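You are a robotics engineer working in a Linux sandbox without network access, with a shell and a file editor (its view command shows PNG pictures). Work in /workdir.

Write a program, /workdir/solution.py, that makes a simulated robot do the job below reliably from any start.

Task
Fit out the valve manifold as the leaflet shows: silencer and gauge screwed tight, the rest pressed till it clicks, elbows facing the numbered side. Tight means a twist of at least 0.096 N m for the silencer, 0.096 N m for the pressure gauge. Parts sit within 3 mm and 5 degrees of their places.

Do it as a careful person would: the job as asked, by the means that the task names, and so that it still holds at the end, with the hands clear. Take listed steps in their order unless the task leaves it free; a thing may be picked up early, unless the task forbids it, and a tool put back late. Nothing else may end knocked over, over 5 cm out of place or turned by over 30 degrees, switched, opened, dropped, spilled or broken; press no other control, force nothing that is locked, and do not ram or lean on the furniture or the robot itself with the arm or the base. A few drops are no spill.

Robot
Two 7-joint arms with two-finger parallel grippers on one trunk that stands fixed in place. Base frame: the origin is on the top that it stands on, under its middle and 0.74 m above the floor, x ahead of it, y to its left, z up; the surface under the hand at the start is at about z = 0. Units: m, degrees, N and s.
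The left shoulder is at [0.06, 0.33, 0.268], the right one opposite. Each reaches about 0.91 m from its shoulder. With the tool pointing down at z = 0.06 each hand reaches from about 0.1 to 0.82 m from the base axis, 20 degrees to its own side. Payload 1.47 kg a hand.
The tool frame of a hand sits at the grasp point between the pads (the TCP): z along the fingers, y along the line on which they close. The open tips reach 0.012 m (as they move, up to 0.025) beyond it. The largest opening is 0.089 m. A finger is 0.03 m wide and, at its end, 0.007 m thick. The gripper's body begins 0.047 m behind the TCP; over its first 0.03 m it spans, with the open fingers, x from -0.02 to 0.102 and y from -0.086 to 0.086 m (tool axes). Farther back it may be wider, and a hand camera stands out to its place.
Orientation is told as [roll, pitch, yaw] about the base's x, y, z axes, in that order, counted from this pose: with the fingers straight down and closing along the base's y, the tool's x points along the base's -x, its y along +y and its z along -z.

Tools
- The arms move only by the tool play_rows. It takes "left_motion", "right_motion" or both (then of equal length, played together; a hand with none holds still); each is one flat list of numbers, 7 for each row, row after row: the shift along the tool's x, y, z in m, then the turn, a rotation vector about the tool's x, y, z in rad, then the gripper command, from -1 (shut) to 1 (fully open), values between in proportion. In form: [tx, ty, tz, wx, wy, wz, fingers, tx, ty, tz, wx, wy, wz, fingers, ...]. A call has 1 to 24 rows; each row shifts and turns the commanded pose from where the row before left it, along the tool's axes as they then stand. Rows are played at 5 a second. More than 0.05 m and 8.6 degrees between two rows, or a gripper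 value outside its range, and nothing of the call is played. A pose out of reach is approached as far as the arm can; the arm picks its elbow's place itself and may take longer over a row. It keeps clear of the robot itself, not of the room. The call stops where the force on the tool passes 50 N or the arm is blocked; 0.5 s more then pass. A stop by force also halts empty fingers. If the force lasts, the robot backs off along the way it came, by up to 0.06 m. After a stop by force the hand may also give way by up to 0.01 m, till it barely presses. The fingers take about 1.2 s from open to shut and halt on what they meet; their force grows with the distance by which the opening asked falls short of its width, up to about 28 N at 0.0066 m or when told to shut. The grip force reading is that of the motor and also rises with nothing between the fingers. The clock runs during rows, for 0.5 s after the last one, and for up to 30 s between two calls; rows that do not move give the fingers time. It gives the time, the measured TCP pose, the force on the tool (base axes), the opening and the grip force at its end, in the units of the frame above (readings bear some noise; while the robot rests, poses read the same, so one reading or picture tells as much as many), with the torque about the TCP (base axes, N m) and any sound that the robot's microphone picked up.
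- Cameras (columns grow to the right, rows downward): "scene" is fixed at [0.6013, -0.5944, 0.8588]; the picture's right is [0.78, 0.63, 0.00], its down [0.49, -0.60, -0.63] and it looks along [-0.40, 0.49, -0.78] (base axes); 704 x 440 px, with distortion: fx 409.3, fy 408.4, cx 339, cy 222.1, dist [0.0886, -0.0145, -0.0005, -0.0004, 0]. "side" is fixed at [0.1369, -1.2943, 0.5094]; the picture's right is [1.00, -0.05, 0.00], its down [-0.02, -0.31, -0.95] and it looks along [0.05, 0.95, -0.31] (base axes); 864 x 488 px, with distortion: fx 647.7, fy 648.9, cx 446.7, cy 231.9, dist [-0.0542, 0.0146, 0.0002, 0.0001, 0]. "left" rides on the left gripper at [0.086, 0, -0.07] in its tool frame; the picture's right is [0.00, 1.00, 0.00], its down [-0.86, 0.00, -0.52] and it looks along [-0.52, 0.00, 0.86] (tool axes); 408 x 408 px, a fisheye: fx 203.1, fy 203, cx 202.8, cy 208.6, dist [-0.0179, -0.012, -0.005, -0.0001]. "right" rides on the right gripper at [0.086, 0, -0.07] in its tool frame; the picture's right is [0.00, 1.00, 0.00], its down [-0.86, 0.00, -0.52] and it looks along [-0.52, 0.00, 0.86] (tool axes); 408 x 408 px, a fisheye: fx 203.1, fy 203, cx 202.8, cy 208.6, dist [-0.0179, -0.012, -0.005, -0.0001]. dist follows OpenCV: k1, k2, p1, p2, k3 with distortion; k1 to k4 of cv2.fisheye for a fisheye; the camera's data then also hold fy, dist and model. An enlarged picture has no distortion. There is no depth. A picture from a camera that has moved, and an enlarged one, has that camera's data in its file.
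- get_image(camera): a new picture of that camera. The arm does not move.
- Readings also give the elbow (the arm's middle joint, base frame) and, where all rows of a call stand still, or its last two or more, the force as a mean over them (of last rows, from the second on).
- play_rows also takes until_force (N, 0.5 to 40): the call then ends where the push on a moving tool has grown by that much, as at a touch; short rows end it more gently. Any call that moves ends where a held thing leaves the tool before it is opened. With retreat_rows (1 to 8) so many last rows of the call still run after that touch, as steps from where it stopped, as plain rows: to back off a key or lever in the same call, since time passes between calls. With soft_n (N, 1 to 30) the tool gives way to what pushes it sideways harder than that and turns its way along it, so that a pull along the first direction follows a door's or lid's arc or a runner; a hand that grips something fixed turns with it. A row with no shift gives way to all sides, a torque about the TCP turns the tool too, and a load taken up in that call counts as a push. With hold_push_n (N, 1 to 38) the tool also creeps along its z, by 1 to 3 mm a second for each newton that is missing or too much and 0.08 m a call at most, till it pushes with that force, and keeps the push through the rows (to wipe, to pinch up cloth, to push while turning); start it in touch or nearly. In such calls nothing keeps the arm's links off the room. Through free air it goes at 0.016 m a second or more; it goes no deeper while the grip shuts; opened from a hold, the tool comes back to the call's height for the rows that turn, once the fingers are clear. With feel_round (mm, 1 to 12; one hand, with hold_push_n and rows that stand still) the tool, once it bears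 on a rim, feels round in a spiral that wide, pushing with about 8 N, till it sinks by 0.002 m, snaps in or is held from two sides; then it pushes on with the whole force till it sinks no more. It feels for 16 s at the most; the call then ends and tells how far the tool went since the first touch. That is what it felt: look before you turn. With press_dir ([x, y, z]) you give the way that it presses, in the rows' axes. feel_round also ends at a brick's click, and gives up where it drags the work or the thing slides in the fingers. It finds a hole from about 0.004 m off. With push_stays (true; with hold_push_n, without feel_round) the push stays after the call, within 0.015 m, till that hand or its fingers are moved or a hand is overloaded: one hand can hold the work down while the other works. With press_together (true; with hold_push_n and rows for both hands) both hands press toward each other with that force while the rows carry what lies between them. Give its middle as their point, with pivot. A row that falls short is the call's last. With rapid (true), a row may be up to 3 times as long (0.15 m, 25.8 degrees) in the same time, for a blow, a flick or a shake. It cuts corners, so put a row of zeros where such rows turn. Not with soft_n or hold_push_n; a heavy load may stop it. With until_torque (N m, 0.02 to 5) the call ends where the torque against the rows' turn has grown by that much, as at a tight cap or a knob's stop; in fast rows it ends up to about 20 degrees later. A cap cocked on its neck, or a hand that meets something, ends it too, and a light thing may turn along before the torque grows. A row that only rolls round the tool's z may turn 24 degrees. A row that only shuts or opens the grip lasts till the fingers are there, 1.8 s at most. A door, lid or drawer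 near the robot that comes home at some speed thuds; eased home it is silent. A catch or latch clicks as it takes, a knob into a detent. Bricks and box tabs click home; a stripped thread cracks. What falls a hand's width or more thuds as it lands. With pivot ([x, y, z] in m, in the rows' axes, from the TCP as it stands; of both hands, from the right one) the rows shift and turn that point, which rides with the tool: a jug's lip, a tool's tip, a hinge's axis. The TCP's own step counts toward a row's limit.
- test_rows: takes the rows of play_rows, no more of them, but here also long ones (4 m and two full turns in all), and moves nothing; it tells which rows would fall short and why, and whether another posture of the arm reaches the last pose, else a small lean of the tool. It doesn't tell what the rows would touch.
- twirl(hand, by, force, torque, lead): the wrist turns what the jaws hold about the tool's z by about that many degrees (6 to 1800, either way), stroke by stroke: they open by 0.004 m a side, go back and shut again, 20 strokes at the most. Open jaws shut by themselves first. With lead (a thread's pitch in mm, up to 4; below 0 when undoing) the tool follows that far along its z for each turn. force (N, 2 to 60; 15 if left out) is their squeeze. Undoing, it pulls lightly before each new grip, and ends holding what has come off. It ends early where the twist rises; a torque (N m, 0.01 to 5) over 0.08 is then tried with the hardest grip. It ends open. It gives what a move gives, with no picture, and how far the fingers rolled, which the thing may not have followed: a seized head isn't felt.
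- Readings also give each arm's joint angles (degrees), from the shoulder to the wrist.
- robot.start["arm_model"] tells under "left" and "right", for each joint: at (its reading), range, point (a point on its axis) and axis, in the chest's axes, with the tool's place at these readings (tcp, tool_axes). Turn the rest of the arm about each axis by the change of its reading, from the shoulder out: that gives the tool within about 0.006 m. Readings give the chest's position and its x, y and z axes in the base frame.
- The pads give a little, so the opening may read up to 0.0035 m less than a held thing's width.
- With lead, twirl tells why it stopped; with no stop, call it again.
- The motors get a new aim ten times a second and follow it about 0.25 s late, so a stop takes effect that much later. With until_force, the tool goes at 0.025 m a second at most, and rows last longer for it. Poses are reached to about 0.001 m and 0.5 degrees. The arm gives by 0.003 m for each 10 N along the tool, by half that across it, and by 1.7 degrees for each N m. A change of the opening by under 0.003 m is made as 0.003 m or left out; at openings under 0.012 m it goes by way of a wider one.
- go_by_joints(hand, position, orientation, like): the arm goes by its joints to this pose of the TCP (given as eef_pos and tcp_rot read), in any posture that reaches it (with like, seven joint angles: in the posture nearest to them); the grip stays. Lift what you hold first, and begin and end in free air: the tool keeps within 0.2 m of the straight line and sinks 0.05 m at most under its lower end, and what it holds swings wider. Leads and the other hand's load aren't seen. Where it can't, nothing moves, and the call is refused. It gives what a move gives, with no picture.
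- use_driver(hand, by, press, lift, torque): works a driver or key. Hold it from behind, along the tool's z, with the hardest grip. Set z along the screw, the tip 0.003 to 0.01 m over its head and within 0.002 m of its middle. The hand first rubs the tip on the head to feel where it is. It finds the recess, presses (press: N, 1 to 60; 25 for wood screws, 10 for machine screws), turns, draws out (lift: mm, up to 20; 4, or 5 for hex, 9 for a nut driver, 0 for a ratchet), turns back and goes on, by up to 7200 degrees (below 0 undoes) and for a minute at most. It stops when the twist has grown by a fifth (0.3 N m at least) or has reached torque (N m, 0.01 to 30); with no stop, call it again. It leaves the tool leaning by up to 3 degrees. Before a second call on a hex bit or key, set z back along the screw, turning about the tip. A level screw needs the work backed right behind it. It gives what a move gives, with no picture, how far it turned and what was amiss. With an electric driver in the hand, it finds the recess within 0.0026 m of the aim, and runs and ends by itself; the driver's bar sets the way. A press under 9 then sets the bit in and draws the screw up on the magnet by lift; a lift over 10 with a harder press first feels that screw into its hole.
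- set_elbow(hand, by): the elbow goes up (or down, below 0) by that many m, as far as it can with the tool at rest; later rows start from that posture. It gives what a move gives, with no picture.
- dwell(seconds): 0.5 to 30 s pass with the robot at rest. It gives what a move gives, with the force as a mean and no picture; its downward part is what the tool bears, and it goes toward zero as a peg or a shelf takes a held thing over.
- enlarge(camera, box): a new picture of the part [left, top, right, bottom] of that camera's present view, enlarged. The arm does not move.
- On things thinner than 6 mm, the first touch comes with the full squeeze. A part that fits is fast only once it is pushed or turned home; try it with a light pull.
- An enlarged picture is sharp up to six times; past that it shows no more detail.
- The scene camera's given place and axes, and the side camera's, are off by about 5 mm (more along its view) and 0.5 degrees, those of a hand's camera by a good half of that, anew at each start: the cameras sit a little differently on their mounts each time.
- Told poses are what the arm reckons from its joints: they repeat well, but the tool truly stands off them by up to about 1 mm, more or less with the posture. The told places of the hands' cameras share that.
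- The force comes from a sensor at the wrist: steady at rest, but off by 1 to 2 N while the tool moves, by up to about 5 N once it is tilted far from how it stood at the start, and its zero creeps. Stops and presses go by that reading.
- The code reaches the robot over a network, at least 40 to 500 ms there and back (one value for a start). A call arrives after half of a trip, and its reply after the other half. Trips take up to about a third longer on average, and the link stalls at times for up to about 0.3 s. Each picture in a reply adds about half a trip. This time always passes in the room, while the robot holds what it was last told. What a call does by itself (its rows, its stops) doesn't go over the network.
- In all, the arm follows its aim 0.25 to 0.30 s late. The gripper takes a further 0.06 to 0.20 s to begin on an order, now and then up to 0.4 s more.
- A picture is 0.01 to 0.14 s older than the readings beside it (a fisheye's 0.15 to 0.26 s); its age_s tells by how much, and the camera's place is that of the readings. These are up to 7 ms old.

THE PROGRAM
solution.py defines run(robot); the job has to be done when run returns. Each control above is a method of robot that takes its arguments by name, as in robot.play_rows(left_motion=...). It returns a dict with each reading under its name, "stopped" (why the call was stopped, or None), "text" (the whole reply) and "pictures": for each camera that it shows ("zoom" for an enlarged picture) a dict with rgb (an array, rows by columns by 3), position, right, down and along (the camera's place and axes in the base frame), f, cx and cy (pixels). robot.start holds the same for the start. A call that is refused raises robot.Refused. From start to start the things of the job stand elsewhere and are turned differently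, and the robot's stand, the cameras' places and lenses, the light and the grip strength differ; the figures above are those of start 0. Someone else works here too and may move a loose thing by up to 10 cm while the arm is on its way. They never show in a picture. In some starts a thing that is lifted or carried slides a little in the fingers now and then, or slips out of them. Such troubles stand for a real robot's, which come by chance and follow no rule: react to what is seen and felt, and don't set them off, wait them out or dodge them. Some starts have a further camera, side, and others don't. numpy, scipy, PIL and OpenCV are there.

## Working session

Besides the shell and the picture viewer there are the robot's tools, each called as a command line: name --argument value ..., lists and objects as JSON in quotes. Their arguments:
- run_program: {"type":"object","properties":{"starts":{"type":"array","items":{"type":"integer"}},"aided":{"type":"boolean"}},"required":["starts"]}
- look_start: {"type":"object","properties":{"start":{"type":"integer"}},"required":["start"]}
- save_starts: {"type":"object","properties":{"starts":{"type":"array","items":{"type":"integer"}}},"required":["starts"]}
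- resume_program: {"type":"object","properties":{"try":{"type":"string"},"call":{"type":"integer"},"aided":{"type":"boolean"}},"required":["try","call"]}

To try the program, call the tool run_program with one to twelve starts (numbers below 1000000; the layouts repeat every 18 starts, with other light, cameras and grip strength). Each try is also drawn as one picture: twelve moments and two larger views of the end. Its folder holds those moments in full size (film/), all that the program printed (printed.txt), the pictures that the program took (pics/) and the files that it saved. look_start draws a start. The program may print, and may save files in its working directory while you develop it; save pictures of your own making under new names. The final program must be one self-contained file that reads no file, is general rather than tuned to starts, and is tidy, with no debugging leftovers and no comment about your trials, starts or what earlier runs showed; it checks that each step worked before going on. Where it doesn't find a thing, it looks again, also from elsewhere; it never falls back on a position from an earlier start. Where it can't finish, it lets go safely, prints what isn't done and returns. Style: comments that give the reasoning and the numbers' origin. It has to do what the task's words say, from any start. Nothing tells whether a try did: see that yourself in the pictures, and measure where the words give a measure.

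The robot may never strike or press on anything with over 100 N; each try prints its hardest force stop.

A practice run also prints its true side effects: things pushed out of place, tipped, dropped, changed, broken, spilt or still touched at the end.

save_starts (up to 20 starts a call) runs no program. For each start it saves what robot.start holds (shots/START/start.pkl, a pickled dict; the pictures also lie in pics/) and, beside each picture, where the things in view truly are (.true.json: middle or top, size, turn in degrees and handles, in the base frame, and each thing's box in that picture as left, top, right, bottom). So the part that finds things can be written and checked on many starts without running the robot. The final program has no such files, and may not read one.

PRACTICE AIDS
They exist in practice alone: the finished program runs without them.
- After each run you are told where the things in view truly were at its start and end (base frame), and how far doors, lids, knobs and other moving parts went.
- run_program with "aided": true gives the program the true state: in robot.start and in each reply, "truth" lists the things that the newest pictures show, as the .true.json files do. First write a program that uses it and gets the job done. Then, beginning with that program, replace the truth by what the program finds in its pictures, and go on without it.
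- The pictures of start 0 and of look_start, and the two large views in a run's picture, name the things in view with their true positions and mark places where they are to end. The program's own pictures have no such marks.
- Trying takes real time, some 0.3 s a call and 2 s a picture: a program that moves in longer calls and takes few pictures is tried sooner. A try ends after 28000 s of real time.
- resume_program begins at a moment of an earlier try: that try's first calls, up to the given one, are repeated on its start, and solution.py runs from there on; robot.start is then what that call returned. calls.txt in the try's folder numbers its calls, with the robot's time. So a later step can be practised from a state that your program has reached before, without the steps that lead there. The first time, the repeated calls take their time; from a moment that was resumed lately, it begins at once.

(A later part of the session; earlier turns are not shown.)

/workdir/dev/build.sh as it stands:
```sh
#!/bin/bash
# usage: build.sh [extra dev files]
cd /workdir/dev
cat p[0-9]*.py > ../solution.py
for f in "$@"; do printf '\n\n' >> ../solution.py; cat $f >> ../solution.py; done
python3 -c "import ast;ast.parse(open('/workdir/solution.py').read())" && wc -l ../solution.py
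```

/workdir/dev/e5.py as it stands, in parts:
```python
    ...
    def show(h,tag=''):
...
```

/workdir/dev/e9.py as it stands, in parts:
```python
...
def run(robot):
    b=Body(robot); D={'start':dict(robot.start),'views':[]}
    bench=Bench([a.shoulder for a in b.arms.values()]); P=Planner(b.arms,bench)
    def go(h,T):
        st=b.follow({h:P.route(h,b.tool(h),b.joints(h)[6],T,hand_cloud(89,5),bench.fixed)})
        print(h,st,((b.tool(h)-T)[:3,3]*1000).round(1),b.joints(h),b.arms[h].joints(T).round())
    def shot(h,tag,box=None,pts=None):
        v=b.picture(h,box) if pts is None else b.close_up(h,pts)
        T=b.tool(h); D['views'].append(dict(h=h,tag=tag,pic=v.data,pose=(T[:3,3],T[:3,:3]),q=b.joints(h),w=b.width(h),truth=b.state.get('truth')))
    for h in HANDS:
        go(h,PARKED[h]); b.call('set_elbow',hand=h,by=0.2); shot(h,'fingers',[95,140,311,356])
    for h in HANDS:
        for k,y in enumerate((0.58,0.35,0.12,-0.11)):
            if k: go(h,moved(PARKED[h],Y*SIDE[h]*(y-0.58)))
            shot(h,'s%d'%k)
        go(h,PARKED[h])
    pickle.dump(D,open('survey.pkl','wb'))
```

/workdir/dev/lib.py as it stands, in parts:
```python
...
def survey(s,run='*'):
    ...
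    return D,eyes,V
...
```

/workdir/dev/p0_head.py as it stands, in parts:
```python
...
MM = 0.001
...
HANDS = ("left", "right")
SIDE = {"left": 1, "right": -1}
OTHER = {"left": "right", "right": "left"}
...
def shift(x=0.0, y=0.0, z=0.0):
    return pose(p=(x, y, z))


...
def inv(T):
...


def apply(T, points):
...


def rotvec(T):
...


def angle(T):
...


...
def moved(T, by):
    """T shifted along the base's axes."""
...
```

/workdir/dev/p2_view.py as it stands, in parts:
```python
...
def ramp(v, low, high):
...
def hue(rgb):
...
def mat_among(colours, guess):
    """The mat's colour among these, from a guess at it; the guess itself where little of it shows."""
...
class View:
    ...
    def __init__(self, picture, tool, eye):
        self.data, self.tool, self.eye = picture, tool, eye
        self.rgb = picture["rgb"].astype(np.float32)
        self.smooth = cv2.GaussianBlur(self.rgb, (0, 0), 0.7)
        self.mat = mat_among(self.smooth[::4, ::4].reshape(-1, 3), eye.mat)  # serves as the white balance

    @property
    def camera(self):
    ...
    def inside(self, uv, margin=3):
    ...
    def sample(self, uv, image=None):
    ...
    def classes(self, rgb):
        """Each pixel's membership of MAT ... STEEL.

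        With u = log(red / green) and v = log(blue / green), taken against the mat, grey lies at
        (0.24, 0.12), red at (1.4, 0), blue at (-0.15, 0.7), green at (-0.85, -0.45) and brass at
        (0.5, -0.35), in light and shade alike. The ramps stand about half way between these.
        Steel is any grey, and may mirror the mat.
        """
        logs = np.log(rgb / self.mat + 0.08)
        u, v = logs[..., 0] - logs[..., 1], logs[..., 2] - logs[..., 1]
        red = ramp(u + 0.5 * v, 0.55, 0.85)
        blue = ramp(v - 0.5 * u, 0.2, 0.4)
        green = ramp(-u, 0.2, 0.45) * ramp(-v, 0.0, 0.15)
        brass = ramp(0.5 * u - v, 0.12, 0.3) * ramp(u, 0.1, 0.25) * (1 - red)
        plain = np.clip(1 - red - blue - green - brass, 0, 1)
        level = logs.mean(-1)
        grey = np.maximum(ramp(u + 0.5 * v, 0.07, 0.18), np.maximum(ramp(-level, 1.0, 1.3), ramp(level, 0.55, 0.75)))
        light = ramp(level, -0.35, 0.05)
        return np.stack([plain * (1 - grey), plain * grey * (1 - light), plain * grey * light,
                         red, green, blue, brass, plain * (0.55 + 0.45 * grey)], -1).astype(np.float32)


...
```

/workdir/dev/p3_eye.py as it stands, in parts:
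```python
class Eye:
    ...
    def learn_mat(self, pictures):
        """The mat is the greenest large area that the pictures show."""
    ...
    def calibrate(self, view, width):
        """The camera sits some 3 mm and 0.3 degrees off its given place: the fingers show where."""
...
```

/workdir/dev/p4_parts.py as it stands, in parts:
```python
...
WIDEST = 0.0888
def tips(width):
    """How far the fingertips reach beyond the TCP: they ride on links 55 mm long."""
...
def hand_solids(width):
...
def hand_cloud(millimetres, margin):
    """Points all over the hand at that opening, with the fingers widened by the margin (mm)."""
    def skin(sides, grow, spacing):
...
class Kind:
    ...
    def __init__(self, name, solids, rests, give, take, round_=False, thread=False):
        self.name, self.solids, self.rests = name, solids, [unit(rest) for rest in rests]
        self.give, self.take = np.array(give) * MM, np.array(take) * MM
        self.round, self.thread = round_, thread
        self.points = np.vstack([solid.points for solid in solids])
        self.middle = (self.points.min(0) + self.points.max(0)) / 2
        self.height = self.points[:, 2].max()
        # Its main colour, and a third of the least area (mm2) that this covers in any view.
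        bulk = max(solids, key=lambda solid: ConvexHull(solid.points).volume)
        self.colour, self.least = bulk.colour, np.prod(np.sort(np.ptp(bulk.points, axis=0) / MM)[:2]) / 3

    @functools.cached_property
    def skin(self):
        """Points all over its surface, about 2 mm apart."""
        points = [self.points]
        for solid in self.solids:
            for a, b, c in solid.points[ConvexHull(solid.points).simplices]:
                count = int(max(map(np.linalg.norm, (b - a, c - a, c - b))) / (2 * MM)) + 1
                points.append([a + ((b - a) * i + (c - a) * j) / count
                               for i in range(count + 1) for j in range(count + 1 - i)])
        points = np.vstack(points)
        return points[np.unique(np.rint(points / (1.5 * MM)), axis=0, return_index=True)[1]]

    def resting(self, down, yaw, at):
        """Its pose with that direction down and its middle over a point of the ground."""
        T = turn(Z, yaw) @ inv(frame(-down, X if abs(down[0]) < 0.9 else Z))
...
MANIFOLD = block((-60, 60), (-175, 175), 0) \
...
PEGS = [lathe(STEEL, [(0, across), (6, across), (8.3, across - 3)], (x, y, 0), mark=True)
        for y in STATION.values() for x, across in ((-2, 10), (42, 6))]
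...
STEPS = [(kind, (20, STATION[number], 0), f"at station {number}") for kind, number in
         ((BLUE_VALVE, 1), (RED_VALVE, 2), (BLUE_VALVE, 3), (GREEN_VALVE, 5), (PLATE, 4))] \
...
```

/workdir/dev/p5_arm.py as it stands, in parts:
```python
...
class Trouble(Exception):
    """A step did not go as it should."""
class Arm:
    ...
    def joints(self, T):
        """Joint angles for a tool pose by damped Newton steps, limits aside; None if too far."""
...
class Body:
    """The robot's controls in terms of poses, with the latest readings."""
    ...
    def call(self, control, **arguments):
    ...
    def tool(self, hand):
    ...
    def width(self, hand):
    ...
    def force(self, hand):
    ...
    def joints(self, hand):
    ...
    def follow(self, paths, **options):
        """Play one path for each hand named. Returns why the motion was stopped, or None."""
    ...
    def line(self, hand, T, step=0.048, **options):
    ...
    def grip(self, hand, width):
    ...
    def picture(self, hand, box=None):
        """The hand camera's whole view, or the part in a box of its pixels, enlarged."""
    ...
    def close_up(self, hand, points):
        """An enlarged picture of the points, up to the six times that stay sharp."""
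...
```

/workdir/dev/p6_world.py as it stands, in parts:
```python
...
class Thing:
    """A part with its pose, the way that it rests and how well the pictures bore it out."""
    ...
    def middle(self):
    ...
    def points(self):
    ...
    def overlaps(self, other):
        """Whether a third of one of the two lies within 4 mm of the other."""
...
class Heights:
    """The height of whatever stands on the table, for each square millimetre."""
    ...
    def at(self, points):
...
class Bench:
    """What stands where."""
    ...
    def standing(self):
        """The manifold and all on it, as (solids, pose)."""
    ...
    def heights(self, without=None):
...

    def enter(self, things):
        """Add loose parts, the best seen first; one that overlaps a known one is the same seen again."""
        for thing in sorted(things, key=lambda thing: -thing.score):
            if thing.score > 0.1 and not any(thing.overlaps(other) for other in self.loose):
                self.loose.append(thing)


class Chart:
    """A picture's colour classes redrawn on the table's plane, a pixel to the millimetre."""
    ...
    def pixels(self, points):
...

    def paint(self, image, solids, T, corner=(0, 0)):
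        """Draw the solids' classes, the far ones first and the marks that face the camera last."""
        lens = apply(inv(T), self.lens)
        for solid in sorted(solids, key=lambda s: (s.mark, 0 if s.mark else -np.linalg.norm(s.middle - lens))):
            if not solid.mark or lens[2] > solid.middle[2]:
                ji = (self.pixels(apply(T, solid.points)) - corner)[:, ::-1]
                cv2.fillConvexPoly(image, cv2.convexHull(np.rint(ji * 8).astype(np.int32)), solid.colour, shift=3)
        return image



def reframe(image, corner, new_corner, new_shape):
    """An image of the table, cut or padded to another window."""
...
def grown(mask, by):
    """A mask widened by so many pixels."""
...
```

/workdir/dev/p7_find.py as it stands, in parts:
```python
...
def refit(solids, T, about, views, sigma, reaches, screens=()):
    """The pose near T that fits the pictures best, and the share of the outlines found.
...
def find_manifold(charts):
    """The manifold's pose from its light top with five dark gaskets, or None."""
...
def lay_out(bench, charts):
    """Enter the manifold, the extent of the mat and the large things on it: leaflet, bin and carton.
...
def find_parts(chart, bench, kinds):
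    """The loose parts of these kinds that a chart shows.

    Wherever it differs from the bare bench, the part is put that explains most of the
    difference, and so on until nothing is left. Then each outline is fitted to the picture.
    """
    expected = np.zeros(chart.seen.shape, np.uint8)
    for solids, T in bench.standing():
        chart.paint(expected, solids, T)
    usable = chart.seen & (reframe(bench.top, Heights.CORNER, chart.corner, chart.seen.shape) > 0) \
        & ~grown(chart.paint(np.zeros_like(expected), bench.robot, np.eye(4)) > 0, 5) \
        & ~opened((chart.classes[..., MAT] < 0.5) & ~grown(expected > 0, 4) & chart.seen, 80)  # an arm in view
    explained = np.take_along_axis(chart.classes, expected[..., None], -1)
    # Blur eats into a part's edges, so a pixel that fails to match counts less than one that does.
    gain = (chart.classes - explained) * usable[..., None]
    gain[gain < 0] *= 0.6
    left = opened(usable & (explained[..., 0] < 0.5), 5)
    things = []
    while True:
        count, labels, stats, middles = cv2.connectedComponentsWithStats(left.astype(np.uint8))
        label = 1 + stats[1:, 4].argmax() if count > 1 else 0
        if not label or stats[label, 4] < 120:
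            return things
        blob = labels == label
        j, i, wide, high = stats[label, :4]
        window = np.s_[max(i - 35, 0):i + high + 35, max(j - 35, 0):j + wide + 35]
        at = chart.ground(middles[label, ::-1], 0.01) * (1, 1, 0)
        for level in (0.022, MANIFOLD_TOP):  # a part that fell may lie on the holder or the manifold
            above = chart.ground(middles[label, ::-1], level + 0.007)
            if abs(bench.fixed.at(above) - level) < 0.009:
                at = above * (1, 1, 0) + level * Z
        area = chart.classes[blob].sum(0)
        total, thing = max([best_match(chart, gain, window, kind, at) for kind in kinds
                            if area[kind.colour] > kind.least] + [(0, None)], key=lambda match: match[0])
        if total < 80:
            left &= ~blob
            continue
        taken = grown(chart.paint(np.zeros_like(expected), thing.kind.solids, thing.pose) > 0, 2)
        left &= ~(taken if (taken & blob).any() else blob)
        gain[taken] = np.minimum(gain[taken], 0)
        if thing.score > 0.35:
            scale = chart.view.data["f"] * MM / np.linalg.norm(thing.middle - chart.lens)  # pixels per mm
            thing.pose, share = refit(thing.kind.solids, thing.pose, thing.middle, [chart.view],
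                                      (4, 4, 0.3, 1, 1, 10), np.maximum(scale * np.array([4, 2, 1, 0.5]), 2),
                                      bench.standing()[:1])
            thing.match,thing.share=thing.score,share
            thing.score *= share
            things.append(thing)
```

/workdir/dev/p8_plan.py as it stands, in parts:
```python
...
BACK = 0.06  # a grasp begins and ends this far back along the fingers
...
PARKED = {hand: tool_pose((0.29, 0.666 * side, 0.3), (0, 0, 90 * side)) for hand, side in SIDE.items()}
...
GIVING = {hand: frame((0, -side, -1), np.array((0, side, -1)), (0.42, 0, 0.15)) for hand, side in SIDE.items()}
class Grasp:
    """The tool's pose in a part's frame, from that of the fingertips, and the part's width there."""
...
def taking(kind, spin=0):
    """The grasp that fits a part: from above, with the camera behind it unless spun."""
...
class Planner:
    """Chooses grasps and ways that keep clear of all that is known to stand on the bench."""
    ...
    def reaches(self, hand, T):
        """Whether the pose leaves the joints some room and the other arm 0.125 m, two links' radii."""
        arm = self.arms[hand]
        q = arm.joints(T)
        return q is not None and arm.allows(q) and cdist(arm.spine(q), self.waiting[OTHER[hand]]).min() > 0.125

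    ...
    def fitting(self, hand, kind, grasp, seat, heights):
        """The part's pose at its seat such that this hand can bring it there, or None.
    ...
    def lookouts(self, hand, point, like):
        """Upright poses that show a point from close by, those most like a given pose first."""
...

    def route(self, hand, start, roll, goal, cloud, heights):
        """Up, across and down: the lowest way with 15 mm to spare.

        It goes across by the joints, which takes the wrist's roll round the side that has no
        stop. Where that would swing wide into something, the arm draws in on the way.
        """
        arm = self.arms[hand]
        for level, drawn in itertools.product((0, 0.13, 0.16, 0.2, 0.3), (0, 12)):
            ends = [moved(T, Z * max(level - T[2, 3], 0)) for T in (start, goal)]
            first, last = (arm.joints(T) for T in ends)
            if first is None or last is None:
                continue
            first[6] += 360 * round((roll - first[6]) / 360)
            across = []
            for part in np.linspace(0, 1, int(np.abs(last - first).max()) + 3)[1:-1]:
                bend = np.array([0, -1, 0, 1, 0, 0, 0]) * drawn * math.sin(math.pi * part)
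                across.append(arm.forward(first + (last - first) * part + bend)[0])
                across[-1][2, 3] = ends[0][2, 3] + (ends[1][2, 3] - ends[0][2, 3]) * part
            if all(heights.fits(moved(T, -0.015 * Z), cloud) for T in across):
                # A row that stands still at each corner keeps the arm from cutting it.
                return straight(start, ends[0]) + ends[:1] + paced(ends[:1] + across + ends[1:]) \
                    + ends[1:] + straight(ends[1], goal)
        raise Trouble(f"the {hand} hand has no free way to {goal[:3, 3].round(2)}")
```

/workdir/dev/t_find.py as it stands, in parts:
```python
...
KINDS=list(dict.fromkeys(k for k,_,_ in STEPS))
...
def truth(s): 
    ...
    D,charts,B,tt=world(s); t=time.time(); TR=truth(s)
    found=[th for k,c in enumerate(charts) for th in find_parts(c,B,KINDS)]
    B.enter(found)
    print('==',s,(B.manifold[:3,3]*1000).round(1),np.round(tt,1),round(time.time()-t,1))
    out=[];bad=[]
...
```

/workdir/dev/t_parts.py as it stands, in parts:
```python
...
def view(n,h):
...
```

View /tmp/a.png

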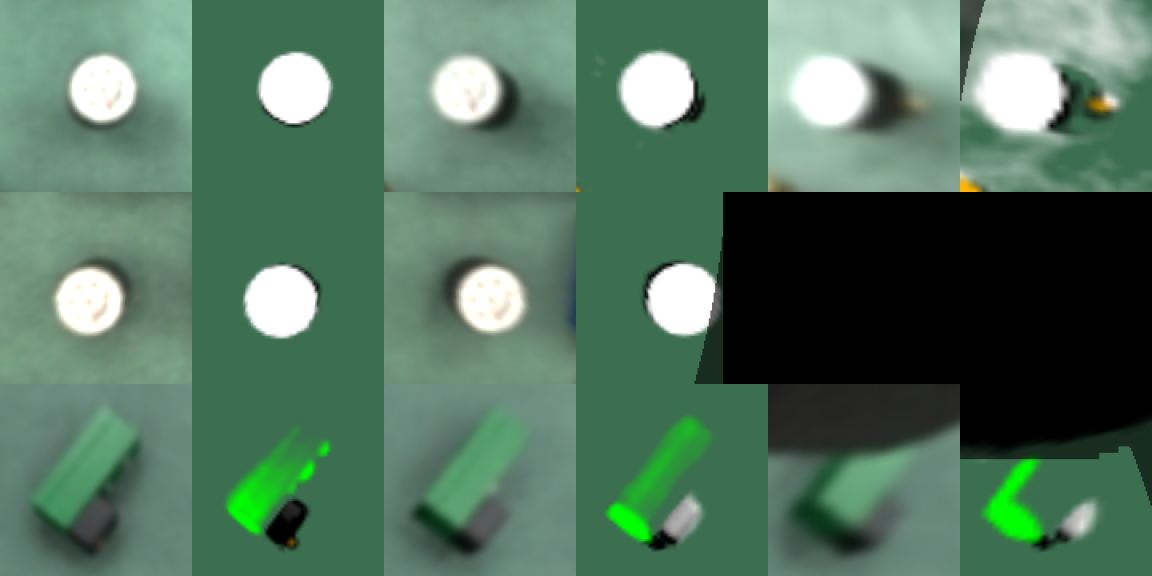

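```bash
cd /workdir; cat > /tmp/d.py <<'E'
__name__='x'
exec(open('/workdir/dev/t_find.py').read())
def local(v):
    small=cv2.resize(v.smooth,(51,51),interpolation=cv2.INTER_AREA)
    off=hue(small)-hue(v.mat); lev=np.log((small[...,1]+6)/v.mat[1])
    est=np.zeros_like(off)
    for tol in (0.25,0.12,0.08):
        w=((np.linalg.norm(off-est,axis=-1)<tol)&(np.abs(lev)<0.9)).astype(np.float32)[...,None]
        est=cv2.GaussianBlur(off*w,(0,0),4)/(cv2.GaussianBlur(w,(0,0),4)[...,None]+0.02)
    return cv2.resize(est,v.rgb.shape[1::-1])
G={50:(0.117,0.553),18:(0.348,0.308)}
for s in (50,18,46,47,48,51,53):
    D,eyes,V=survey(s); vs=[t['centre'] for t in truth(s) if 'valve' in t['name']]
    for (h,tag),v in V.items():
        if tag[0]!='s': continue
        est=local(v); out=[]
        for c in vs:
            uv=v.pixels(np.array([c[:2]+[0.02]]))
            ray=np.array(c)-v.camera[:3,3]
            if not v.inside(uv)[0] or np.linalg.norm(ray)>1.7*-ray[2]: continue
            px=v.sample(uv[None])[0,0]; d=hue(px)-hue(v.mat)
            if d[0]<-0.05 and d[1]<0.1: print(s,h,tag,'valve',d.round(2),'local',v.sample(uv[None],est)[0,0].round(2),'lev %.2f'%np.log(px[1]/v.mat[1]),'range',est.reshape(-1,2).min(0).round(2),est.reshape(-1,2).max(0).round(2))
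E
python3 /tmp/d.py
```

```text
50 left s0 valve [-0.31 -0.25] local [0.02 0.  ] lev 0.18 range [-0.01 -0.03] [0.26 0.11]
50 left s1 valve [-0.24 -0.24] local [0.02 0.01] lev 0.28 range [-0.01 -0.02] [0.25 0.15]
50 left s2 valve [-0.15 -0.16] local [0.05 0.02] lev 0.36 range [-0.01 -0.03] [0.24 0.1 ]
18 left s1 valve [-0.8  -0.45] local [-0.  0.] lev 0.05 range [-0.01 -0.01] [0.22 0.07]
18 left s2 valve [-0.77 -0.45] local [-0.01 -0.  ] lev 0.12 range [-0.03 -0.01] [0.24 0.1 ]
18 left s3 valve [-0.66 -0.41] local [0.01 0.01] lev 0.03 range [-0.01 -0.01] [0.04 0.03]
46 left s0 valve [-0.33 -0.25] local [-0.   -0.01] lev -0.50 range [-0.01 -0.02] [0.25 0.09]
46 left s1 valve [-0.33 -0.24] local [-0.01 -0.  ] lev -0.26 range [-0.01 -0.01] [0.25 0.09]
46 left s2 valve [-0.72 -0.43] local [-0.   -0.01] lev -0.09 range [-0.02 -0.01] [0.24 0.1 ]
47 left s1 valve [-0.75 -0.43] local [-0.01 -0.  ] lev -0.06 range [-0.01 -0.01] [0.25 0.09]
47 left s2 valve [-0.67 -0.4 ] local [-0.01 -0.  ] lev 0.01 range [-0.02 -0.01] [0.25 0.09]
48 left s0 valve [-0.82 -0.47] local [-0.01 -0.  ] lev 0.07 range [-0.01 -0.02] [0.25 0.11]
48 left s1 valve [-0.78 -0.42] local [-0.    0.01] lev 0.13 range [-0.03 -0.01] [0.25 0.11]
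48 left s2 valve [-0.6  -0.39] local [ 0. -0.] lev 0.16 range [-0.03 -0.01] [0.25 0.1 ]
51 left s2 valve [-0.7  -0.42] local [-0.01 -0.01] lev 0.08 range [-0.02 -0.02] [0.25 0.15]
53 left s0 valve [-0.65 -0.4 ] local [-0.01 -0.  ] lev 0.02 range [-0.02 -0.02] [0.25 0.1 ]
53 left s1 valve [-0.74 -0.43] local [-0.01 -0.  ] lev 0.07 range [-0.03 -0.01] [0.25 0.11]
53 left s2 valve [-0.65 -0.41] local [0.01 0.  ] lev 0.15 range [-0.01 -0.01] [0.25 0.1 ]
```

```bash
cd /workdir; cat > dev/sub.py <<'E'
def sub(f,a,b):
    f='/workdir/dev/'+f; s=open(f).read(); assert s.count(a)==1,(f,a,s.count(a)); open(f,'w').write(s.replace(a,b))
E
python3 - <<'E'
exec(open('/workdir/dev/sub.py').read())
sub('p2_view.py','green = ramp(-u, 0.2, 0.45) * ramp(-v, 0.0, 0.15)','green = ramp(-u - v, 0.2, 0.4) * ramp(-np.maximum(u, v), 0.04, 0.12)')
sub('p4_parts.py','''        # Its main colour, and a third of the least area (mm2) that this covers in any view.
''','''        # Its main colours, and a third of the least area (mm2) that these cover in any view.
''')
sub('p4_parts.py','''        self.colour, self.least = bulk.colour, np.prod(np.sort(np.ptp(bulk.points, axis=0) / MM)[:2]) / 3
''','''        self.colours = [solid.colour for solid in solids if solid is bulk or solid.mark]
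        self.least = np.prod(np.sort(np.ptp(bulk.points, axis=0) / MM)[:2]) / 3
''')
sub('p7_find.py','area[kind.colour] > kind.least','area[kind.colours].sum() > kind.least')
sub('p7_find.py','''            thing.match,thing.share=thing.score,share
            thing.score *= share
            things.append(thing)
''','''            thing.score *= share
            bench.enter(thing)
''')
sub('p7_find.py','''    things = []
''','')
sub('p7_find.py','''            return things
''','''            return
''')
sub('p7_find.py','''    """The loose parts of these kinds that a chart shows.
''','''    """Enter the loose parts of these kinds that a chart shows, but for those already well known.
''')
sub('p7_find.py','''    usable = chart.seen & (reframe(bench.top, Heights.CORNER, chart.corner, chart.seen.shape) > 0) \\
        & ~grown(chart.paint(np.zeros_like(expected), bench.robot, np.eye(4)) > 0, 5) \\
''','''    known = chart.paint(np.zeros_like(expected), bench.robot, np.eye(4))
    for thing in bench.loose:
        if thing.score > 0.5:
            chart.paint(known, thing.kind.solids, thing.pose)
    usable = chart.seen & (reframe(bench.top, Heights.CORNER, chart.corner, chart.seen.shape) > 0) \\
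        & ~grown(known > 0, 5) \\
''')
sub('p6_world.py','''    def enter(self, things):
        """Add loose parts, the best seen first; one that overlaps a known one is the same seen again."""
        for thing in sorted(things, key=lambda thing: -thing.score):
            if thing.score > 0.1 and not any(thing.overlaps(other) for other in self.loose):
                self.loose.append(thing)
''','''    def enter(self, thing):
        """Add a loose part. Two that overlap are the same seen twice, and the better sight counts."""
        same = [other for other in self.loose if thing.overlaps(other)]
        if thing.score > max([0.1] + [other.score for other in same]):
            self.loose = [other for other in self.loose if other not in same] + [thing]
''')
sub('t_find.py','''    found=[th for k,c in enumerate(charts) for th in find_parts(c,B,KINDS)]
    B.enter(found)
''','''    for c in charts: find_parts(c,B,KINDS)
''')
E
python3 dev/t_find.py 18 48 46 47 > /tmp/o1 2>&1 & python3 dev/t_find.py 50 51 53 >/tmp/o2 2>&1; wait; cat /tmp/o1 /tmp/o2
```

```text
== 18 [299.8  30.9  31.6] [4.9 0.7 0.6] 19.2
   12 blu 0.80 1mm r0|gre 0.88 1mm r0|blu 0.56 5mm r0|bla 0.58 1mm r0|red 0.80 2mm r0|elb 0.55 1mm r0|sto 0.83 2mm r0|gau 0.51 1mm r0|sil 0.85 3mm r0|elb 0.46 3mm r0|elb 0.48 2mm r0|elb 0.41 1mm r0
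   FALSE []
   MISSED []
    red valve [0.432 0.078 0.01 ] left w 72/78 lean 0 tip [-0.  9. 23.] [0.44 0.06 0.01] 0.4s
    silencer [ 0.255 -0.409  0.01 ] right w 17/23 lean 15 tip [-0.  3. 30.] [ 0.28 -0.48  0.01] 0.4s
== 48 [251.4 179.7  31.8] [2.8 0.6 0.6] 16.9
   12 blu 0.87 3mm r0|gre 0.79 2mm r0|red 0.81 1mm r0|bla 0.61 2mm r0|sto 0.82 3mm r0|elb 0.61 1mm r0|blu 0.83 1mm r0|gau 0.49 1mm r0|elb 0.57 2mm r0|sil 0.88 4mm r0|elb 0.44 1mm r0|elb 0.39 2mm r0
   FALSE []
   MISSED [('supply carton', [0.675, -0.33, 0.05])]
    red valve [0.114 0.433 0.01 ] left w 72/84 lean 30 tip [-0.  2. 22.] [0.22 0.5  0.01] 0.5s
    elbow [ 0.17  -0.344  0.007] right w 29/38 lean 30 tip [-8. -1. 22.] [ 0.16 -0.14  0.01] 0.6s
    elbow [ 0.113 -0.058  0.007] right w 42/54 lean 15 tip [-8.  2. 21.] [ 0.14 -0.08  0.01] 0.2s
    silencer [ 0.399 -0.079  0.01 ] right w 44/56 lean 0 tip [ 0.  8. 22.] [ 0.4  -0.08  0.01] 0.3s
== 46 [301.1 130.7  31.8] [3.  0.8 0.6] 16.7
   12 gre 0.80 4mm r0|blu 0.88 2mm r0|bla 0.55 1mm r0|red 0.83 2mm r0|elb 0.51 3mm r0|elb 0.47 1mm r0|elb 0.48 1mm r0|blu 0.83 3mm r0|sil 0.76 3mm r0|gau 0.45 2mm r2|sto 0.68 3mm r0|elb 0.52 2mm r0
   FALSE []
   MISSED []
    blue valve [0.306 0.513 0.01 ] left w 72/84 lean 0 tip [-0.  9. 23.] [0.3  0.5  0.01] 0.6s
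    blanking plate [0.154 0.522 0.009] left w 75/87 lean 15 tip [-0. -1.  5.] [0.26 0.5  0.01] 1.1s
    elbow [ 0.129 -0.245  0.007] left w 48/60 lean 15 tip [-13.   4.  18.] [ 0.14 -0.22  0.01] 0.3s
    silencer [0.217 0.022 0.01 ] left w 17/26 lean 15 tip [-0.  5.  2.] [0.16 0.02 0.01] 0.3s
== 47 [ 248.1 -119.2   31.9] [1.7 0.6 0.5] 19.5
   12 elb 0.47 3mm r0|elb 0.49 3mm r0|gre 0.85 2mm r0|bla 0.54 2mm r0|sil 0.78 3mm r0|sto 0.83 4mm r0|elb 0.64 4mm r0|blu 0.82 1mm r0|blu 0.84 1mm r0|red 0.82 3mm r0|gau 0.55 4mm r0|elb 0.50 3mm r0
   FALSE []
   MISSED []
    elbow [ 0.185 -0.445  0.007] right w 15/24 lean 30 tip [-9. -6. 31.] [ 0.4  -0.44  0.01] 1.3s
    elbow [ 0.102 -0.17   0.007] left w 42/54 lean 0 tip [-8.  6. 21.] [ 0.12 -0.18  0.01] 0.3s
    stopper [ 0.376 -0.33   0.007] right w 15/27 lean 0 tip [-0.  6. 17.] [ 0.4  -0.32  0.01] 0.3s
    silencer [ 0.151 -0.276  0.01 ] NO PLAN 0.5s
== 50 [250.7  81.5  31.8] [3.7 0.6 0.5] 14.9
   12 blu 0.79 2mm r0|blu 0.82 1mm r0|gre 0.56 2mm r0|sto 0.81 2mm r0|bla 0.51 3mm r0|sil 0.94 3mm r0|red 0.85 1mm r0|gau 0.59 3mm r0|elb 0.63 4mm r0|elb 0.53 3mm r0|elb 0.52 2mm r0|elb 0.51 3mm r0
   FALSE []
   MISSED []
    green valve [0.119 0.553 0.01 ] left w 46/58 lean 0 tip [-0.  9. 23.] [0.22 0.5  0.01] 0.6s
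    elbow [0.162 0.059 0.007] left w 29/41 lean 0 tip [-8.  6. 21.] [0.12 0.1  0.01] 0.3s
    elbow [ 0.251 -0.127  0.007] right w 31/40 lean 15 tip [-3. -3. 25.] [ 0.14 -0.16  0.01] 0.3s
    elbow [ 0.154 -0.29   0.007] right w 42/48 lean 30 tip [-13.  -5.  21.] [ 0.14 -0.22  0.01] 0.4s
    gauge [0.331 0.023 0.02 ] left w 40/52 lean 0 tip [14.  0.  2.] [0.38 0.02 0.02] 0.6s
== 51 [ 248.8 -220.    31.6] [2.7 0.6 0.6] 16.9
   12 gau 0.56 2mm r1|elb 0.34 1mm r0|sto 0.76 1mm r0|elb 0.50 2mm r0|blu 0.83 0mm r0|sil 0.87 3mm r0|elb 0.31 7mm r0|gre 0.69 1mm r0|blu 0.88 0mm r0|bla 0.59 1mm r0|red 0.84 1mm r0|elb 0.50 2mm r0
   FALSE []
   MISSED []
    elbow [ 0.337 -0.294  0.007] right w 42/48 lean 15 tip [-7.  2. 21.] [ 0.38 -0.3   0.01] 0.2s
    elbow [ 0.055 -0.507  0.007] right w 29/41 lean 15 tip [-8.  2. 20.] [ 0.38 -0.3   0.01] 0.3s
    elbow [ 0.19  -0.422  0.007] left w 43/52 lean 30 tip [-6. -1. 19.] [ 0.38 -0.3   0.01] 0.5s
    gauge [ 0.366 -0.473  0.016] right w 40/52 lean 0 tip [-0. 12. 11.] [ 0.4  -0.44  0.02] 0.3s
== 53 [251.  178.7  31.8] [1.9 0.3 0.4] 15.3
   12 red 0.79 2mm r0|blu 0.68 2mm r0|gre 0.76 1mm r0|blu 0.84 1mm r0|bla 0.62 1mm r0|gau 0.53 2mm r1|sto 0.80 1mm r0|sil 0.92 2mm r0|elb 0.64 2mm r0|elb 0.58 3mm r0|elb 0.45 1mm r0|elb 0.41 2mm r0
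   FALSE []
   MISSED []
    red valve [0.122 0.453 0.01 ] left w 72/84 lean 30 tip [ 0.  2. 24.] [0.22 0.48 0.01] 1.5s
    elbow [0.156 0.153 0.007] right w 42/54 lean 0 tip [-1.  6. 21.] [ 0.14 -0.06  0.01] 0.4s
    elbow [ 0.068 -0.192  0.007] left w 42/54 lean 0 tip [-8.  6. 21.] [ 0.12 -0.2   0.01] 0.4s
    stopper [0.093 0.025 0.007] NO PLAN 0.4s
    silencer [0.343 0.111 0.01 ] left w 45/57 lean 30 tip [ 1.  1. 22.] [0.4  0.22 0.01] 0.5s
    gauge [ 0.262 -0.038  0.016] right w 40/52 lean 0 tip [-0. 12. 19.] [0.38 0.04 0.02] 0.9s
```

```bash
cd /workdir; python3 - <<'E'
exec(open('/workdir/dev/sub.py').read())
sub('p2_view.py','''        self.mat = mat_among(self.smooth[::4, ::4].reshape(-1, 3), eye.mat)  # serves as the white balance

''','''
    @functools.cached_property
    def mat(self):
        """The mat's colour in this picture, which serves as its white balance."""
        return mat_among(self.smooth[::4, ::4].reshape(-1, 3), self.eye.mat)

''')
sub('p6_world.py','''    def paint(self''','''    def shows(self, thing):
        ij = np.rint(self.pixels(thing.points)).astype(int)
        return bool(np.all((ij >= 0) & (ij < self.seen.shape))) and self.seen[tuple(ij.T)].mean() > 0.9

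    def paint(self''')
sub('p8_plan.py','''def route(self, hand, start, roll, goal, cloud, heights):''','''def route(self, hand, start, roll, goal, width, load):''')
sub('p8_plan.py','''        arm = self.arms[hand]
        for level, drawn in itertools.product((0, 0.13, 0.16, 0.2, 0.3), (0, 12)):
''','''        arm, heights = self.arms[hand], self.bench.heights()
        for margin, level, drawn in itertools.product((12, 1), (0, 0.13, 0.16, 0.2, 0.3), (0, 12, -12)):
            cloud = np.vstack([hand_cloud(round(width / MM), margin)] + ([load.points[::4]] if load else []))
''')
sub('p8_plan.py','''stop. Where that would swing wide into something, the arm draws in on the way.''','''stop. Where that would brush something, the arm draws in or stretches on the way.''')
E
cat > dev/p9_job.py <<'E'
# ---------------------------------------------------------------- the job

CORNERS = np.array([(-1, -1, 0), (-1, 1, 0), (1, -1, 0), (1, 1, 0)])


class Fitter:
    """Does the leaflet's steps. One arm moves at a time, while the other waits or holds still."""

    def __init__(self, robot):
        self.body = Body(robot)
        self.bench = Bench([arm.shoulder for arm in self.body.arms.values()])
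        self.planner = Planner(self.body.arms, self.bench)
        self.load = dict.fromkeys(HANDS)  # the part in each hand, with its pose in the tool's frame
        self.surveys = 0

    # ---- moving

    def check(self, hand, stopped=None):
        """Raise if the last motion was stopped or the fingers have lost their part."""
        load = self.load[hand]
        if load and self.body.width(hand) < self.body.asked[hand] + 2 * MM:
            self.load[hand] = None
            raise Trouble(f"the {load.kind.name} is no longer in the {hand} hand")
        if stopped:
            raise Trouble(f"the {hand} arm was stopped: {stopped}")

    def move(self, hand, T, within=1.0, step=0.048):
        """Go straight to T, and correct what friction in the joints leaves over (mm)."""
        for _ in range(3):
            if np.linalg.norm(self.body.tool(hand)[:3, 3] - T[:3, 3]) < within * MM \
                    and angle(inv(T) @ self.body.tool(hand)) < within:
                return
            self.check(hand, self.body.line(hand, T, step))
        if np.linalg.norm(self.body.tool(hand)[:3, 3] - T[:3, 3]) > (within + 2) * MM:
            raise Trouble(f"the {hand} hand does not get to {T[:3, 3].round(2)}")

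    def go(self, hand, T, within=3.0):
        body = self.body
        path = self.planner.route(hand, body.tool(hand), body.joints(hand)[6], T,
                                  max(body.width(hand), body.asked[hand]), self.load[hand])
        self.check(hand, body.follow({hand: path}))
        self.move(hand, T, within)

    def park(self, hand):
        body = self.body
        if np.linalg.norm(body.tool(hand)[:3, 3] - PARKED[hand][:3, 3]) > 0.02:
            body.asked[hand] = WIDEST
            self.go(hand, PARKED[hand], within=10)
            if abs(body.joints(hand)[2]) > 30:  # the elbow has drifted from the posture that plans assume
                body.call("set_elbow", hand=hand, by=0.2)

    # ---- looking

    def survey(self):
        """Look over the whole table, each time from other places, and enter all the loose parts."""
        body, bench = self.body, self.bench
        ahead, views = (0, 0.06, -0.04)[self.surveys % 3], []
        for hand in HANDS:
            self.park(OTHER[hand])
            body.asked[hand] = WIDEST
            for across in (0.69, 0.46, 0.23, 0):
                self.go(hand, moved(PARKED[hand], (ahead, -SIDE[hand] * across, 0)), within=10)
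                views.append(body.picture(hand))
            if not self.surveys:
                body.eyes[hand].learn_mat([view.data["rgb"] for view in views[-4:]])
                body.eyes[hand].calibrate(body.picture(hand, (95, 140, 311, 356)), body.width(hand))
        self.surveys += 1
        charts = [Chart(view, WIDEST) for view in views]
        if bench.manifold is None:
            bench.manifold = find_manifold(charts)
            if bench.manifold is None:
                raise Trouble("the manifold is not to be seen")
            lay_out(bench, charts)
        bench.loose = []
        for chart in charts:
            find_parts(chart, bench, self.missing())

    def missing(self):
        """The kinds of the parts that are still to be fitted."""
        return list(dict.fromkeys(kind for kind, _, _ in STEPS[len(self.bench.fitted):]))

    def look(self, hand, thing, like):
        """Look at a part from close by and enter what is there. Returns it as now seen, or None."""
        body, bench = self.body, self.bench
        T = next(self.planner.lookouts(hand, thing.middle, like), None)
        if T is None:
            raise Trouble(f"the {hand} hand gets no close look at the {thing.kind.name}")
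        self.park(OTHER[hand])
        body.asked[hand] = WIDEST
        self.go(hand, T)
        chart = Chart(body.close_up(hand, thing.middle + 0.055 * CORNERS @ T[:3, :3].T), WIDEST)
        bench.loose = [other for other in bench.loose if other is not thing and not chart.shows(other)]
        find_parts(chart, bench, self.missing())
        seen = [other for other in bench.loose if other.kind is thing.kind and chart.shows(other)]
        return min(seen, key=lambda other: np.linalg.norm(other.middle - thing.middle), default=None)

    # ---- handling

    def feel_down(self, hand, T, force=4):
        """Go the last 25 mm to T slowly enough to stop at a touch. Returns how much is left."""
        self.move(hand, T @ shift(z=-0.025), within=0.7)
        self.body.line(hand, T, step=0.003, until_force=force)
        self.check(hand)
        return apply(inv(self.body.tool(hand)), T[:3, 3])[2]

    def close(self, hand, kind, grasp):
        """Squeeze fully: the fingers are asked for 10 mm less than the part's width."""
        self.body.grip(hand, max(grasp.width - 10 * MM, 0))
        self.load[hand] = Thing(kind, inv(grasp.tool))
        self.check(hand)

    def release(self, hand, opening):
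        self.load[hand] = None
        self.body.grip(hand, opening)
        self.move(hand, self.body.tool(hand) @ shift(z=-BACK), within=5)

    def pick(self, thing, plan):
        hand, T = plan.hand, thing.pose @ plan.grasp.tool
        self.body.asked[hand] = plan.opening
        self.go(hand, T @ shift(z=-BACK))
        if self.feel_down(hand, T) > 2 * MM:
            raise Trouble(f"the fingers met something on their way to the {thing.kind.name}")
        self.close(hand, thing.kind, plan.grasp)
        self.bench.loose.remove(thing)
        self.move(hand, moved(self.body.tool(hand), BACK * Z), within=5, step=0.02)

    def put_aside(self, plan):
        hand, T = plan.hand, plan.aside.pose @ plan.grasp.tool
        self.go(hand, moved(T, BACK * Z))
        self.feel_down(hand, T, force=3)
        self.release(hand, plan.opening)
        self.bench.enter(plan.aside)

    def hand_over(self, giver, taker):
        body, kind = self.body, self.load[giver].kind
        self.go(giver, GIVING[giver], within=1)
        part = body.tool(giver) @ self.load[giver].pose
        grasp = taking(kind)
        opening = grasp.width + 14 * MM
        body.asked[taker] = WIDEST
        self.go(taker, part @ grasp.tool @ shift(z=-BACK), within=1)
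        body.close_up(taker, apply(part, kind.middle + 1.5 * (kind.points - kind.middle)))
        body.close_up(giver, apply(part, kind.middle + 1.5 * (kind.points - kind.middle)))
        body.grip(taker, opening)
        if self.feel_down(taker, part @ grasp.tool) > 2 * MM:
            raise Trouble(f"the {taker} hand met something on its way to the {kind.name}")
        self.close(taker, kind, grasp)
        self.load[giver] = None
        body.grip(giver, WIDEST)
        body.close_up(giver, apply(part, kind.middle + 2 * (kind.points - kind.middle)))
        self.release(giver, WIDEST)
        self.park(giver)

    def aim(self, hand, place):
        """From one picture of both, where the manifold is and how the part sits in the fingers."""
        body, bench, load = self.body, self.bench, self.load[hand]
        near = apply(place, load.kind.middle * (1, 1, 0)) + 0.05 * CORNERS
        view = body.close_up(hand, np.vstack([near, apply(view_tool := body.tool(hand), load.points)]))
        hand_screen = (hand_solids(body.width(hand))[:6], view_tool)
        part, share = refit(load.kind.solids, view_tool @ load.pose, apply(view_tool, (0, 0, 0.02)), [view],
                            (2, 0.5, 1.5, 0.5, 1.5, 0.5), (12, 8, 4, 2), [hand_screen])
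        manifold, share2 = refit(MANIFOLD[1:] + PEGS, bench.manifold, place[:3, 3], [view],
                                 (2, 2, 0.3, 0.1, 0.1, 0.5), (12, 8, 4, 2),
                                 [hand_screen, (load.kind.solids, part)] + bench.standing()[1:])
        print("aim", share, share2, (apply(inv(view_tool @ load.pose), part[:3, 3]) * 1000).round(1),
              np.degrees(rotvec(inv(view_tool @ load.pose) @ part)).round(1),
              ((manifold @ inv(bench.manifold) @ place - place)[:3, 3] * 1000).round(1))
        load.pose = inv(view_tool) @ part
        return manifold @ inv(bench.manifold) @ place

    def insert(self, hand, seat):
        body, load = self.body, self.load[hand]
        kind = load.kind
        grasp = Grasp(inv(load.pose) @ shift(z=tips(body.width(hand))), body.width(hand))
        place = self.planner.fitting(hand, kind, grasp, seat, self.bench.heights())
        entry = self.bench.fixed.at(apply(place, kind.skin[kind.skin[:, 2] < MM] * 1.5)).max() - seat[2, 3]
        self.go(hand, moved(place, (entry + 0.02) * Z) @ inv(load.pose), within=1)
        place = self.aim(hand, place)
        T = place @ inv(load.pose)
        self.move(hand, moved(T, (entry + 0.002) * Z), within=0.4)
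        body.follow({hand: [body.tool(hand)] * 10}, hold_push_n=8 if kind.thread else 32, feel_round=4)
        print("left over", ((body.tool(hand) - T)[:3, 3] * 1000).round(1))
        if kind.thread:
            for _ in range(3):
                body.call("twirl", hand=hand, by=1080, force=25, torque=0.15, lead=1.3)
                print("left over", ((body.tool(hand) - T)[:3, 3] * 1000).round(1))
        self.release(hand, grasp.width + 12 * MM)
        self.bench.fitted.append(Thing(kind, place))

    def step(self, kind, seat):
        """One go at a step: returns with the part fitted, or with it shifted or seen anew."""
        bench, planner = self.bench, self.planner
        things = sorted((thing for thing in bench.loose if thing.kind is kind), key=lambda thing: -thing.score)
        if not things:
            return self.survey()
        thing = things[0]
        first = planner.plan(thing, seat)
        if first is None:
            raise Trouble(f"no grasp is free on the {kind.name}")
        thing = self.look(first.hand, thing, thing.pose @ first.grasp.tool)
        plan = thing and planner.plan(thing, seat)
        if not plan or plan.hand != first.hand:
            return None
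        self.pick(thing, plan)
        if plan.aside:
            return self.put_aside(plan)
        if plan.fitter != plan.hand:
            self.hand_over(plan.hand, plan.fitter)
        return self.insert(plan.fitter, seat)

    def work(self):
        self.survey()
        for number, (kind, place, where) in enumerate(STEPS):
            for _ in range(6):
                self.step(kind, self.bench.place(place))
                if len(self.bench.fitted) > number:
                    break
        for hand in HANDS:
            self.park(hand)


def run(robot):
    Fitter(robot).work()
E
cat > dev/log.py <<'E'
import pickle,time,traceback
np.set_printoptions(suppress=True,linewidth=200)
LOG={'views':[],'marks':[]}; N=[0]; VERBOSE=True
_call=Body.call
def _c(self,control,**a):
    N[0]+=1
    try: self.state.pop('sound',None); r=_call(self,control,**a)
    finally: pass
    opts={k:v for k,v in a.items() if 'motion' not in k}
    if control in('twirl',) or 'hold_push_n' in a or r['stopped'] or 'heard' in r['text'] or 'sound' in r['text']:
        txt=[l for l in r['text'].split('\n') if l.strip()]
        LOG.setdefault('texts',[]).append((N[0],r['text'],[k for k in r]))
        h=a.get('hand') or [h for h in HANDS if h+'_motion' in a][0]
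        print('  #%d'%N[0],control,opts,'STOP' if r['stopped'] else '',r['stopped'] or '',r.get('sound',''),'w %.1f'%(self.width(h)*1000),'F',self.force(h).round(0))
    return r
Body.call=_c
_pic=Body.picture
def _p(self,hand,box=None):
    v=_pic(self,hand,box); F=FIT[0]
    who=[f.name for f in traceback.extract_stack() if f.name in('survey','look','hand_over','aim','seated','inspect')][-1:]
    LOG['views'].append(dict(n=N[0],h=hand,who=who and who[0],pic=v.data,tool=v.tool,tools={h:self.tool(h) for h in HANDS},w={h:self.width(h) for h in HANDS},
        mount=v.eye.mount,load={h:l and (l.kind.name,l.pose) for h,l in F.load.items()},manifold=F.bench.manifold,fitted=[(t.kind.name,t.pose) for t in F.bench.fitted],
        loose=[(t.kind.name,t.pose,t.down,t.score) for t in F.bench.loose],truth=self.state.get('truth')))
    return v
Body.picture=_p
def _wrap(name,show):
    f=getattr(Fitter,name)
    def g(self,*a,**k):
        n=N[0]; r=f(self,*a,**k); s=show(self,r,*a)
        if s: print('#%d-%d'%(n,N[0]),name,s)
        return r
    setattr(Fitter,name,g)
_wrap('survey',lambda s,r:' '.join('%s(%.2f,%.2f)%.1f'%(t.kind.name[:3],*t.middle[:2],t.score) for t in s.bench.loose))
_wrap('look',lambda s,r,h,t,l:'%s %s -> %s'%(h,t.kind.name,r and ('%s %.2f'%((r.middle*1000).round(1),r.score))))
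_wrap('pick',lambda s,r,t,p:'w %.1f of %.1f %s'%(s.body.width(p.hand)*1000,p.grasp.width*1000,'aside' if p.aside else ''))
_wrap('hand_over',lambda s,r,g,t:'w %.1f'%(s.body.width(t)*1000))
_wrap('insert',lambda s,r,h,seat:'%s t=%.0f'%(h,s.body.state['t']))
FIT=[None]
def run(robot):
    LOG['start']=dict(robot.start); t=time.process_time()
    try:
        FIT[0]=Fitter(robot); FIT[0].work()
    except Exception: print('#%d'%N[0],''.join(traceback.format_exc().splitlines(True)[-7:]))
    if FIT[0]: LOG['mounts']={h:e.mount for h,e in FIT[0].body.eyes.items()}; LOG['mats']={h:e.mat for h,e in FIT[0].body.eyes.items()}
    pickle.dump(LOG,open('log.pkl','wb')); print('cpu %.0f'%(time.process_time()-t))
E
dev/build.sh log.py
```

```text
1378 ../solution.py
```

run_program --starts '[18]' --aided true

```text
start 18: the program ran to its end; ended at 1100 s after 390 calls; force stops 0; side effects: none; picture: runs/014_start18/film.png
truly, at the start (base frame, m): solenoid valve middle [0.464, 0.3, 0.01], turned -128.0 degrees; solenoid valve middle [0.43, 0.078, 0.01], turned 3.0 degrees; solenoid valve middle [0.165, 0.183, 0.01], turned 14.0 degrees; blanking plate middle [0.295, 0.426, 0.009], turned -8.0 degrees; solenoid valve middle [0.348, 0.308, 0.01], turned 8.0 degrees; elbow fitting middle [0.431, -0.173, 0.007], turned 139.0 degrees; elbow fitting middle [0.085, -0.208, 0.007], turned -160.0 degrees; elbow fitting middle [0.394, -0.076, 0.007], turned 120.0 degrees; elbow fitting middle [0.489, -0.317, 0.007], turned 114.0 degrees; port stopper middle [0.312, -0.447, 0.007], turned -65.0 degrees; pressure gauge middle [0.205, -0.324, 0.02], turned 154.0 degrees; silencer middle [0.256, -0.411, 0.008], turned -27.0 degrees; leaflet middle [0.641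, -0.041, 0.133], turned -76.0 degrees
truly, at the end (base frame, m): solenoid valve middle [0.32, 0.12, 0.055], turned -90.0 degrees; solenoid valve middle [0.442, 0.06, 0.01], turned -64.0 degrees; solenoid valve middle [0.32, 0.03, 0.055], turned -90.0 degrees; blanking plate middle [0.297, 0.421, 0.009], turned -11.0 degrees; solenoid valve middle [0.32, -0.06, 0.055], turned -90.0 degrees; elbow fitting middle [0.431, -0.173, 0.007], turned 139.0 degrees; elbow fitting middle [0.085, -0.208, 0.007], turned -160.0 degrees; elbow fitting middle [0.394, -0.076, 0.007], turned 120.0 degrees; elbow fitting middle [0.489, -0.317, 0.007], turned 114.0 degrees; port stopper middle [0.312, -0.447, 0.007], turned -65.0 degrees; pressure gauge middle [0.205, -0.324, 0.02], turned 154.0 degrees; silencer middle [0.256, -0.411, 0.008], turned -27.0 degrees
,-0.08)0.5 sto(0.46,0.08)0.2 sto(0.47,0.06)0.2 bla(0.30,0.43)0.5 sto(0.44,0.04)0.2 sto(0.46,0.04)0.2 sil(0.26,-0.41)0.7 elb(0.43,-0.17)0.5 gau(0.20,-0.32)0.5 elb(0.08,-0.21)0.5 sto(0.31,-0.45)0.8 elb(0.49,-0.31)0.4
#254-258 look left green valve -> [348.2 307.4   9.6] 0.74
#258-263 pick w 72.0 of 72.0 
#263-279 hand_over w 20.2
aim 0.706481397151947 0.8504629731178284 [ 0.9  0.2 -3.1] [-0.2 -0.8  0.1] [-0.3 -1.2 -0.2]
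  #284 play_rows {'hold_push_n': 32, 'feel_round': 4} STOP stopped in row 10 (right hand): it sank and bears again, or is held from two sides; the commanded pose is now the measured one  w 20.2 F [0. 0. 1.]
left over [-1.1  0.8 -3.9]
#279-286 insert right t=762
#286-304 survey elb(0.39,-0.08)0.6 sto(0.46,0.07)0.1 bla(0.30,0.43)0.6 elb(0.45,0.08)0.4 sto(0.47,0.07)0.4 sto(0.45,0.04)0.2 sil(0.26,-0.41)0.6 elb(0.43,-0.17)0.4 elb(0.08,-0.21)0.4 gau(0.20,-0.32)0.5 sto(0.31,-0.45)0.8 elb(0.49,-0.31)0.4
#304-322 survey sto(0.47,0.07)0.6 elb(0.39,-0.08)0.7 elb(0.43,-0.17)0.5 sto(0.44,0.03)0.6 bla(0.30,0.43)0.6 elb(0.45,0.08)0.4 sto(0.44,0.04)0.1 gau(0.21,-0.32)0.5 elb(0.09,-0.21)0.4 sil(0.26,-0.41)0.7 sto(0.31,-0.45)0.7 elb(0.49,-0.32)0.5
#322-342 survey elb(0.39,-0.08)0.6 sto(0.47,0.07)0.2 sto(0.45,0.03)0.2 bla(0.30,0.43)0.6 sto(0.45,0.06)0.4 sil(0.26,-0.41)0.8 elb(0.43,-0.17)0.5 elb(0.08,-0.21)0.5 gau(0.20,-0.32)0.5 sto(0.31,-0.45)0.8 elb(0.49,-0.31)0.4
#342-360 survey elb(0.39,-0.08)0.6 elb(0.43,-0.17)0.4 sto(0.46,0.04)0.3 sto(0.47,0.07)0.3 bla(0.30,0.43)0.6 elb(0.45,0.08)0.3 sto(0.44,0.03)0.5 sil(0.26,-0.41)0.7 gau(0.21,-0.32)0.5 sto(0.31,-0.45)0.8 elb(0.08,-0.21)0.4 elb(0.49,-0.31)0.4
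#360-378 survey elb(0.39,-0.08)0.7 elb(0.09,-0.21)0.3 sto(0.45,0.03)0.4 sto(0.44,0.05)0.2 bla(0.30,0.43)0.6 elb(0.45,0.08)0.4 sto(0.47,0.07)0.4 gau(0.21,-0.32)0.5 elb(0.43,-0.17)0.4 sil(0.26,-0.41)0.7 sto(0.31,-0.45)0.8 elb(0.49,-0.31)0.5
#378-383 look left blanking plate -> [296.1 425.9   8.9] 0.64
  #390 play_rows {} STOP stopped in row 3 (left hand): the held thing left the tool; the commanded pose is now the measured one  w 10.1 F [-0.  0.  0.]
#390     ~~~~~~~~~^^^^^^^^^^^^^^^^^^^^^^^^^^^^^^^^^^^^^^^^^^^^^^^^^^^^^^^^^^^^^^^^^^
  File "solution.py", line 1141, in move
    self.check(hand, self.body.line(hand, T, step))
    ~~~~~~~~~~^^^^^^^^^^^^^^^^^^^^^^^^^^^^^^^^^^^^^
  File "solution.py", line 1131, in check
    raise Trouble(f"the {load.kind.name} is no longer in the {hand} hand")
<run_path>.Trouble: the blanking plate is no longer in the left hand

cpu 338
```

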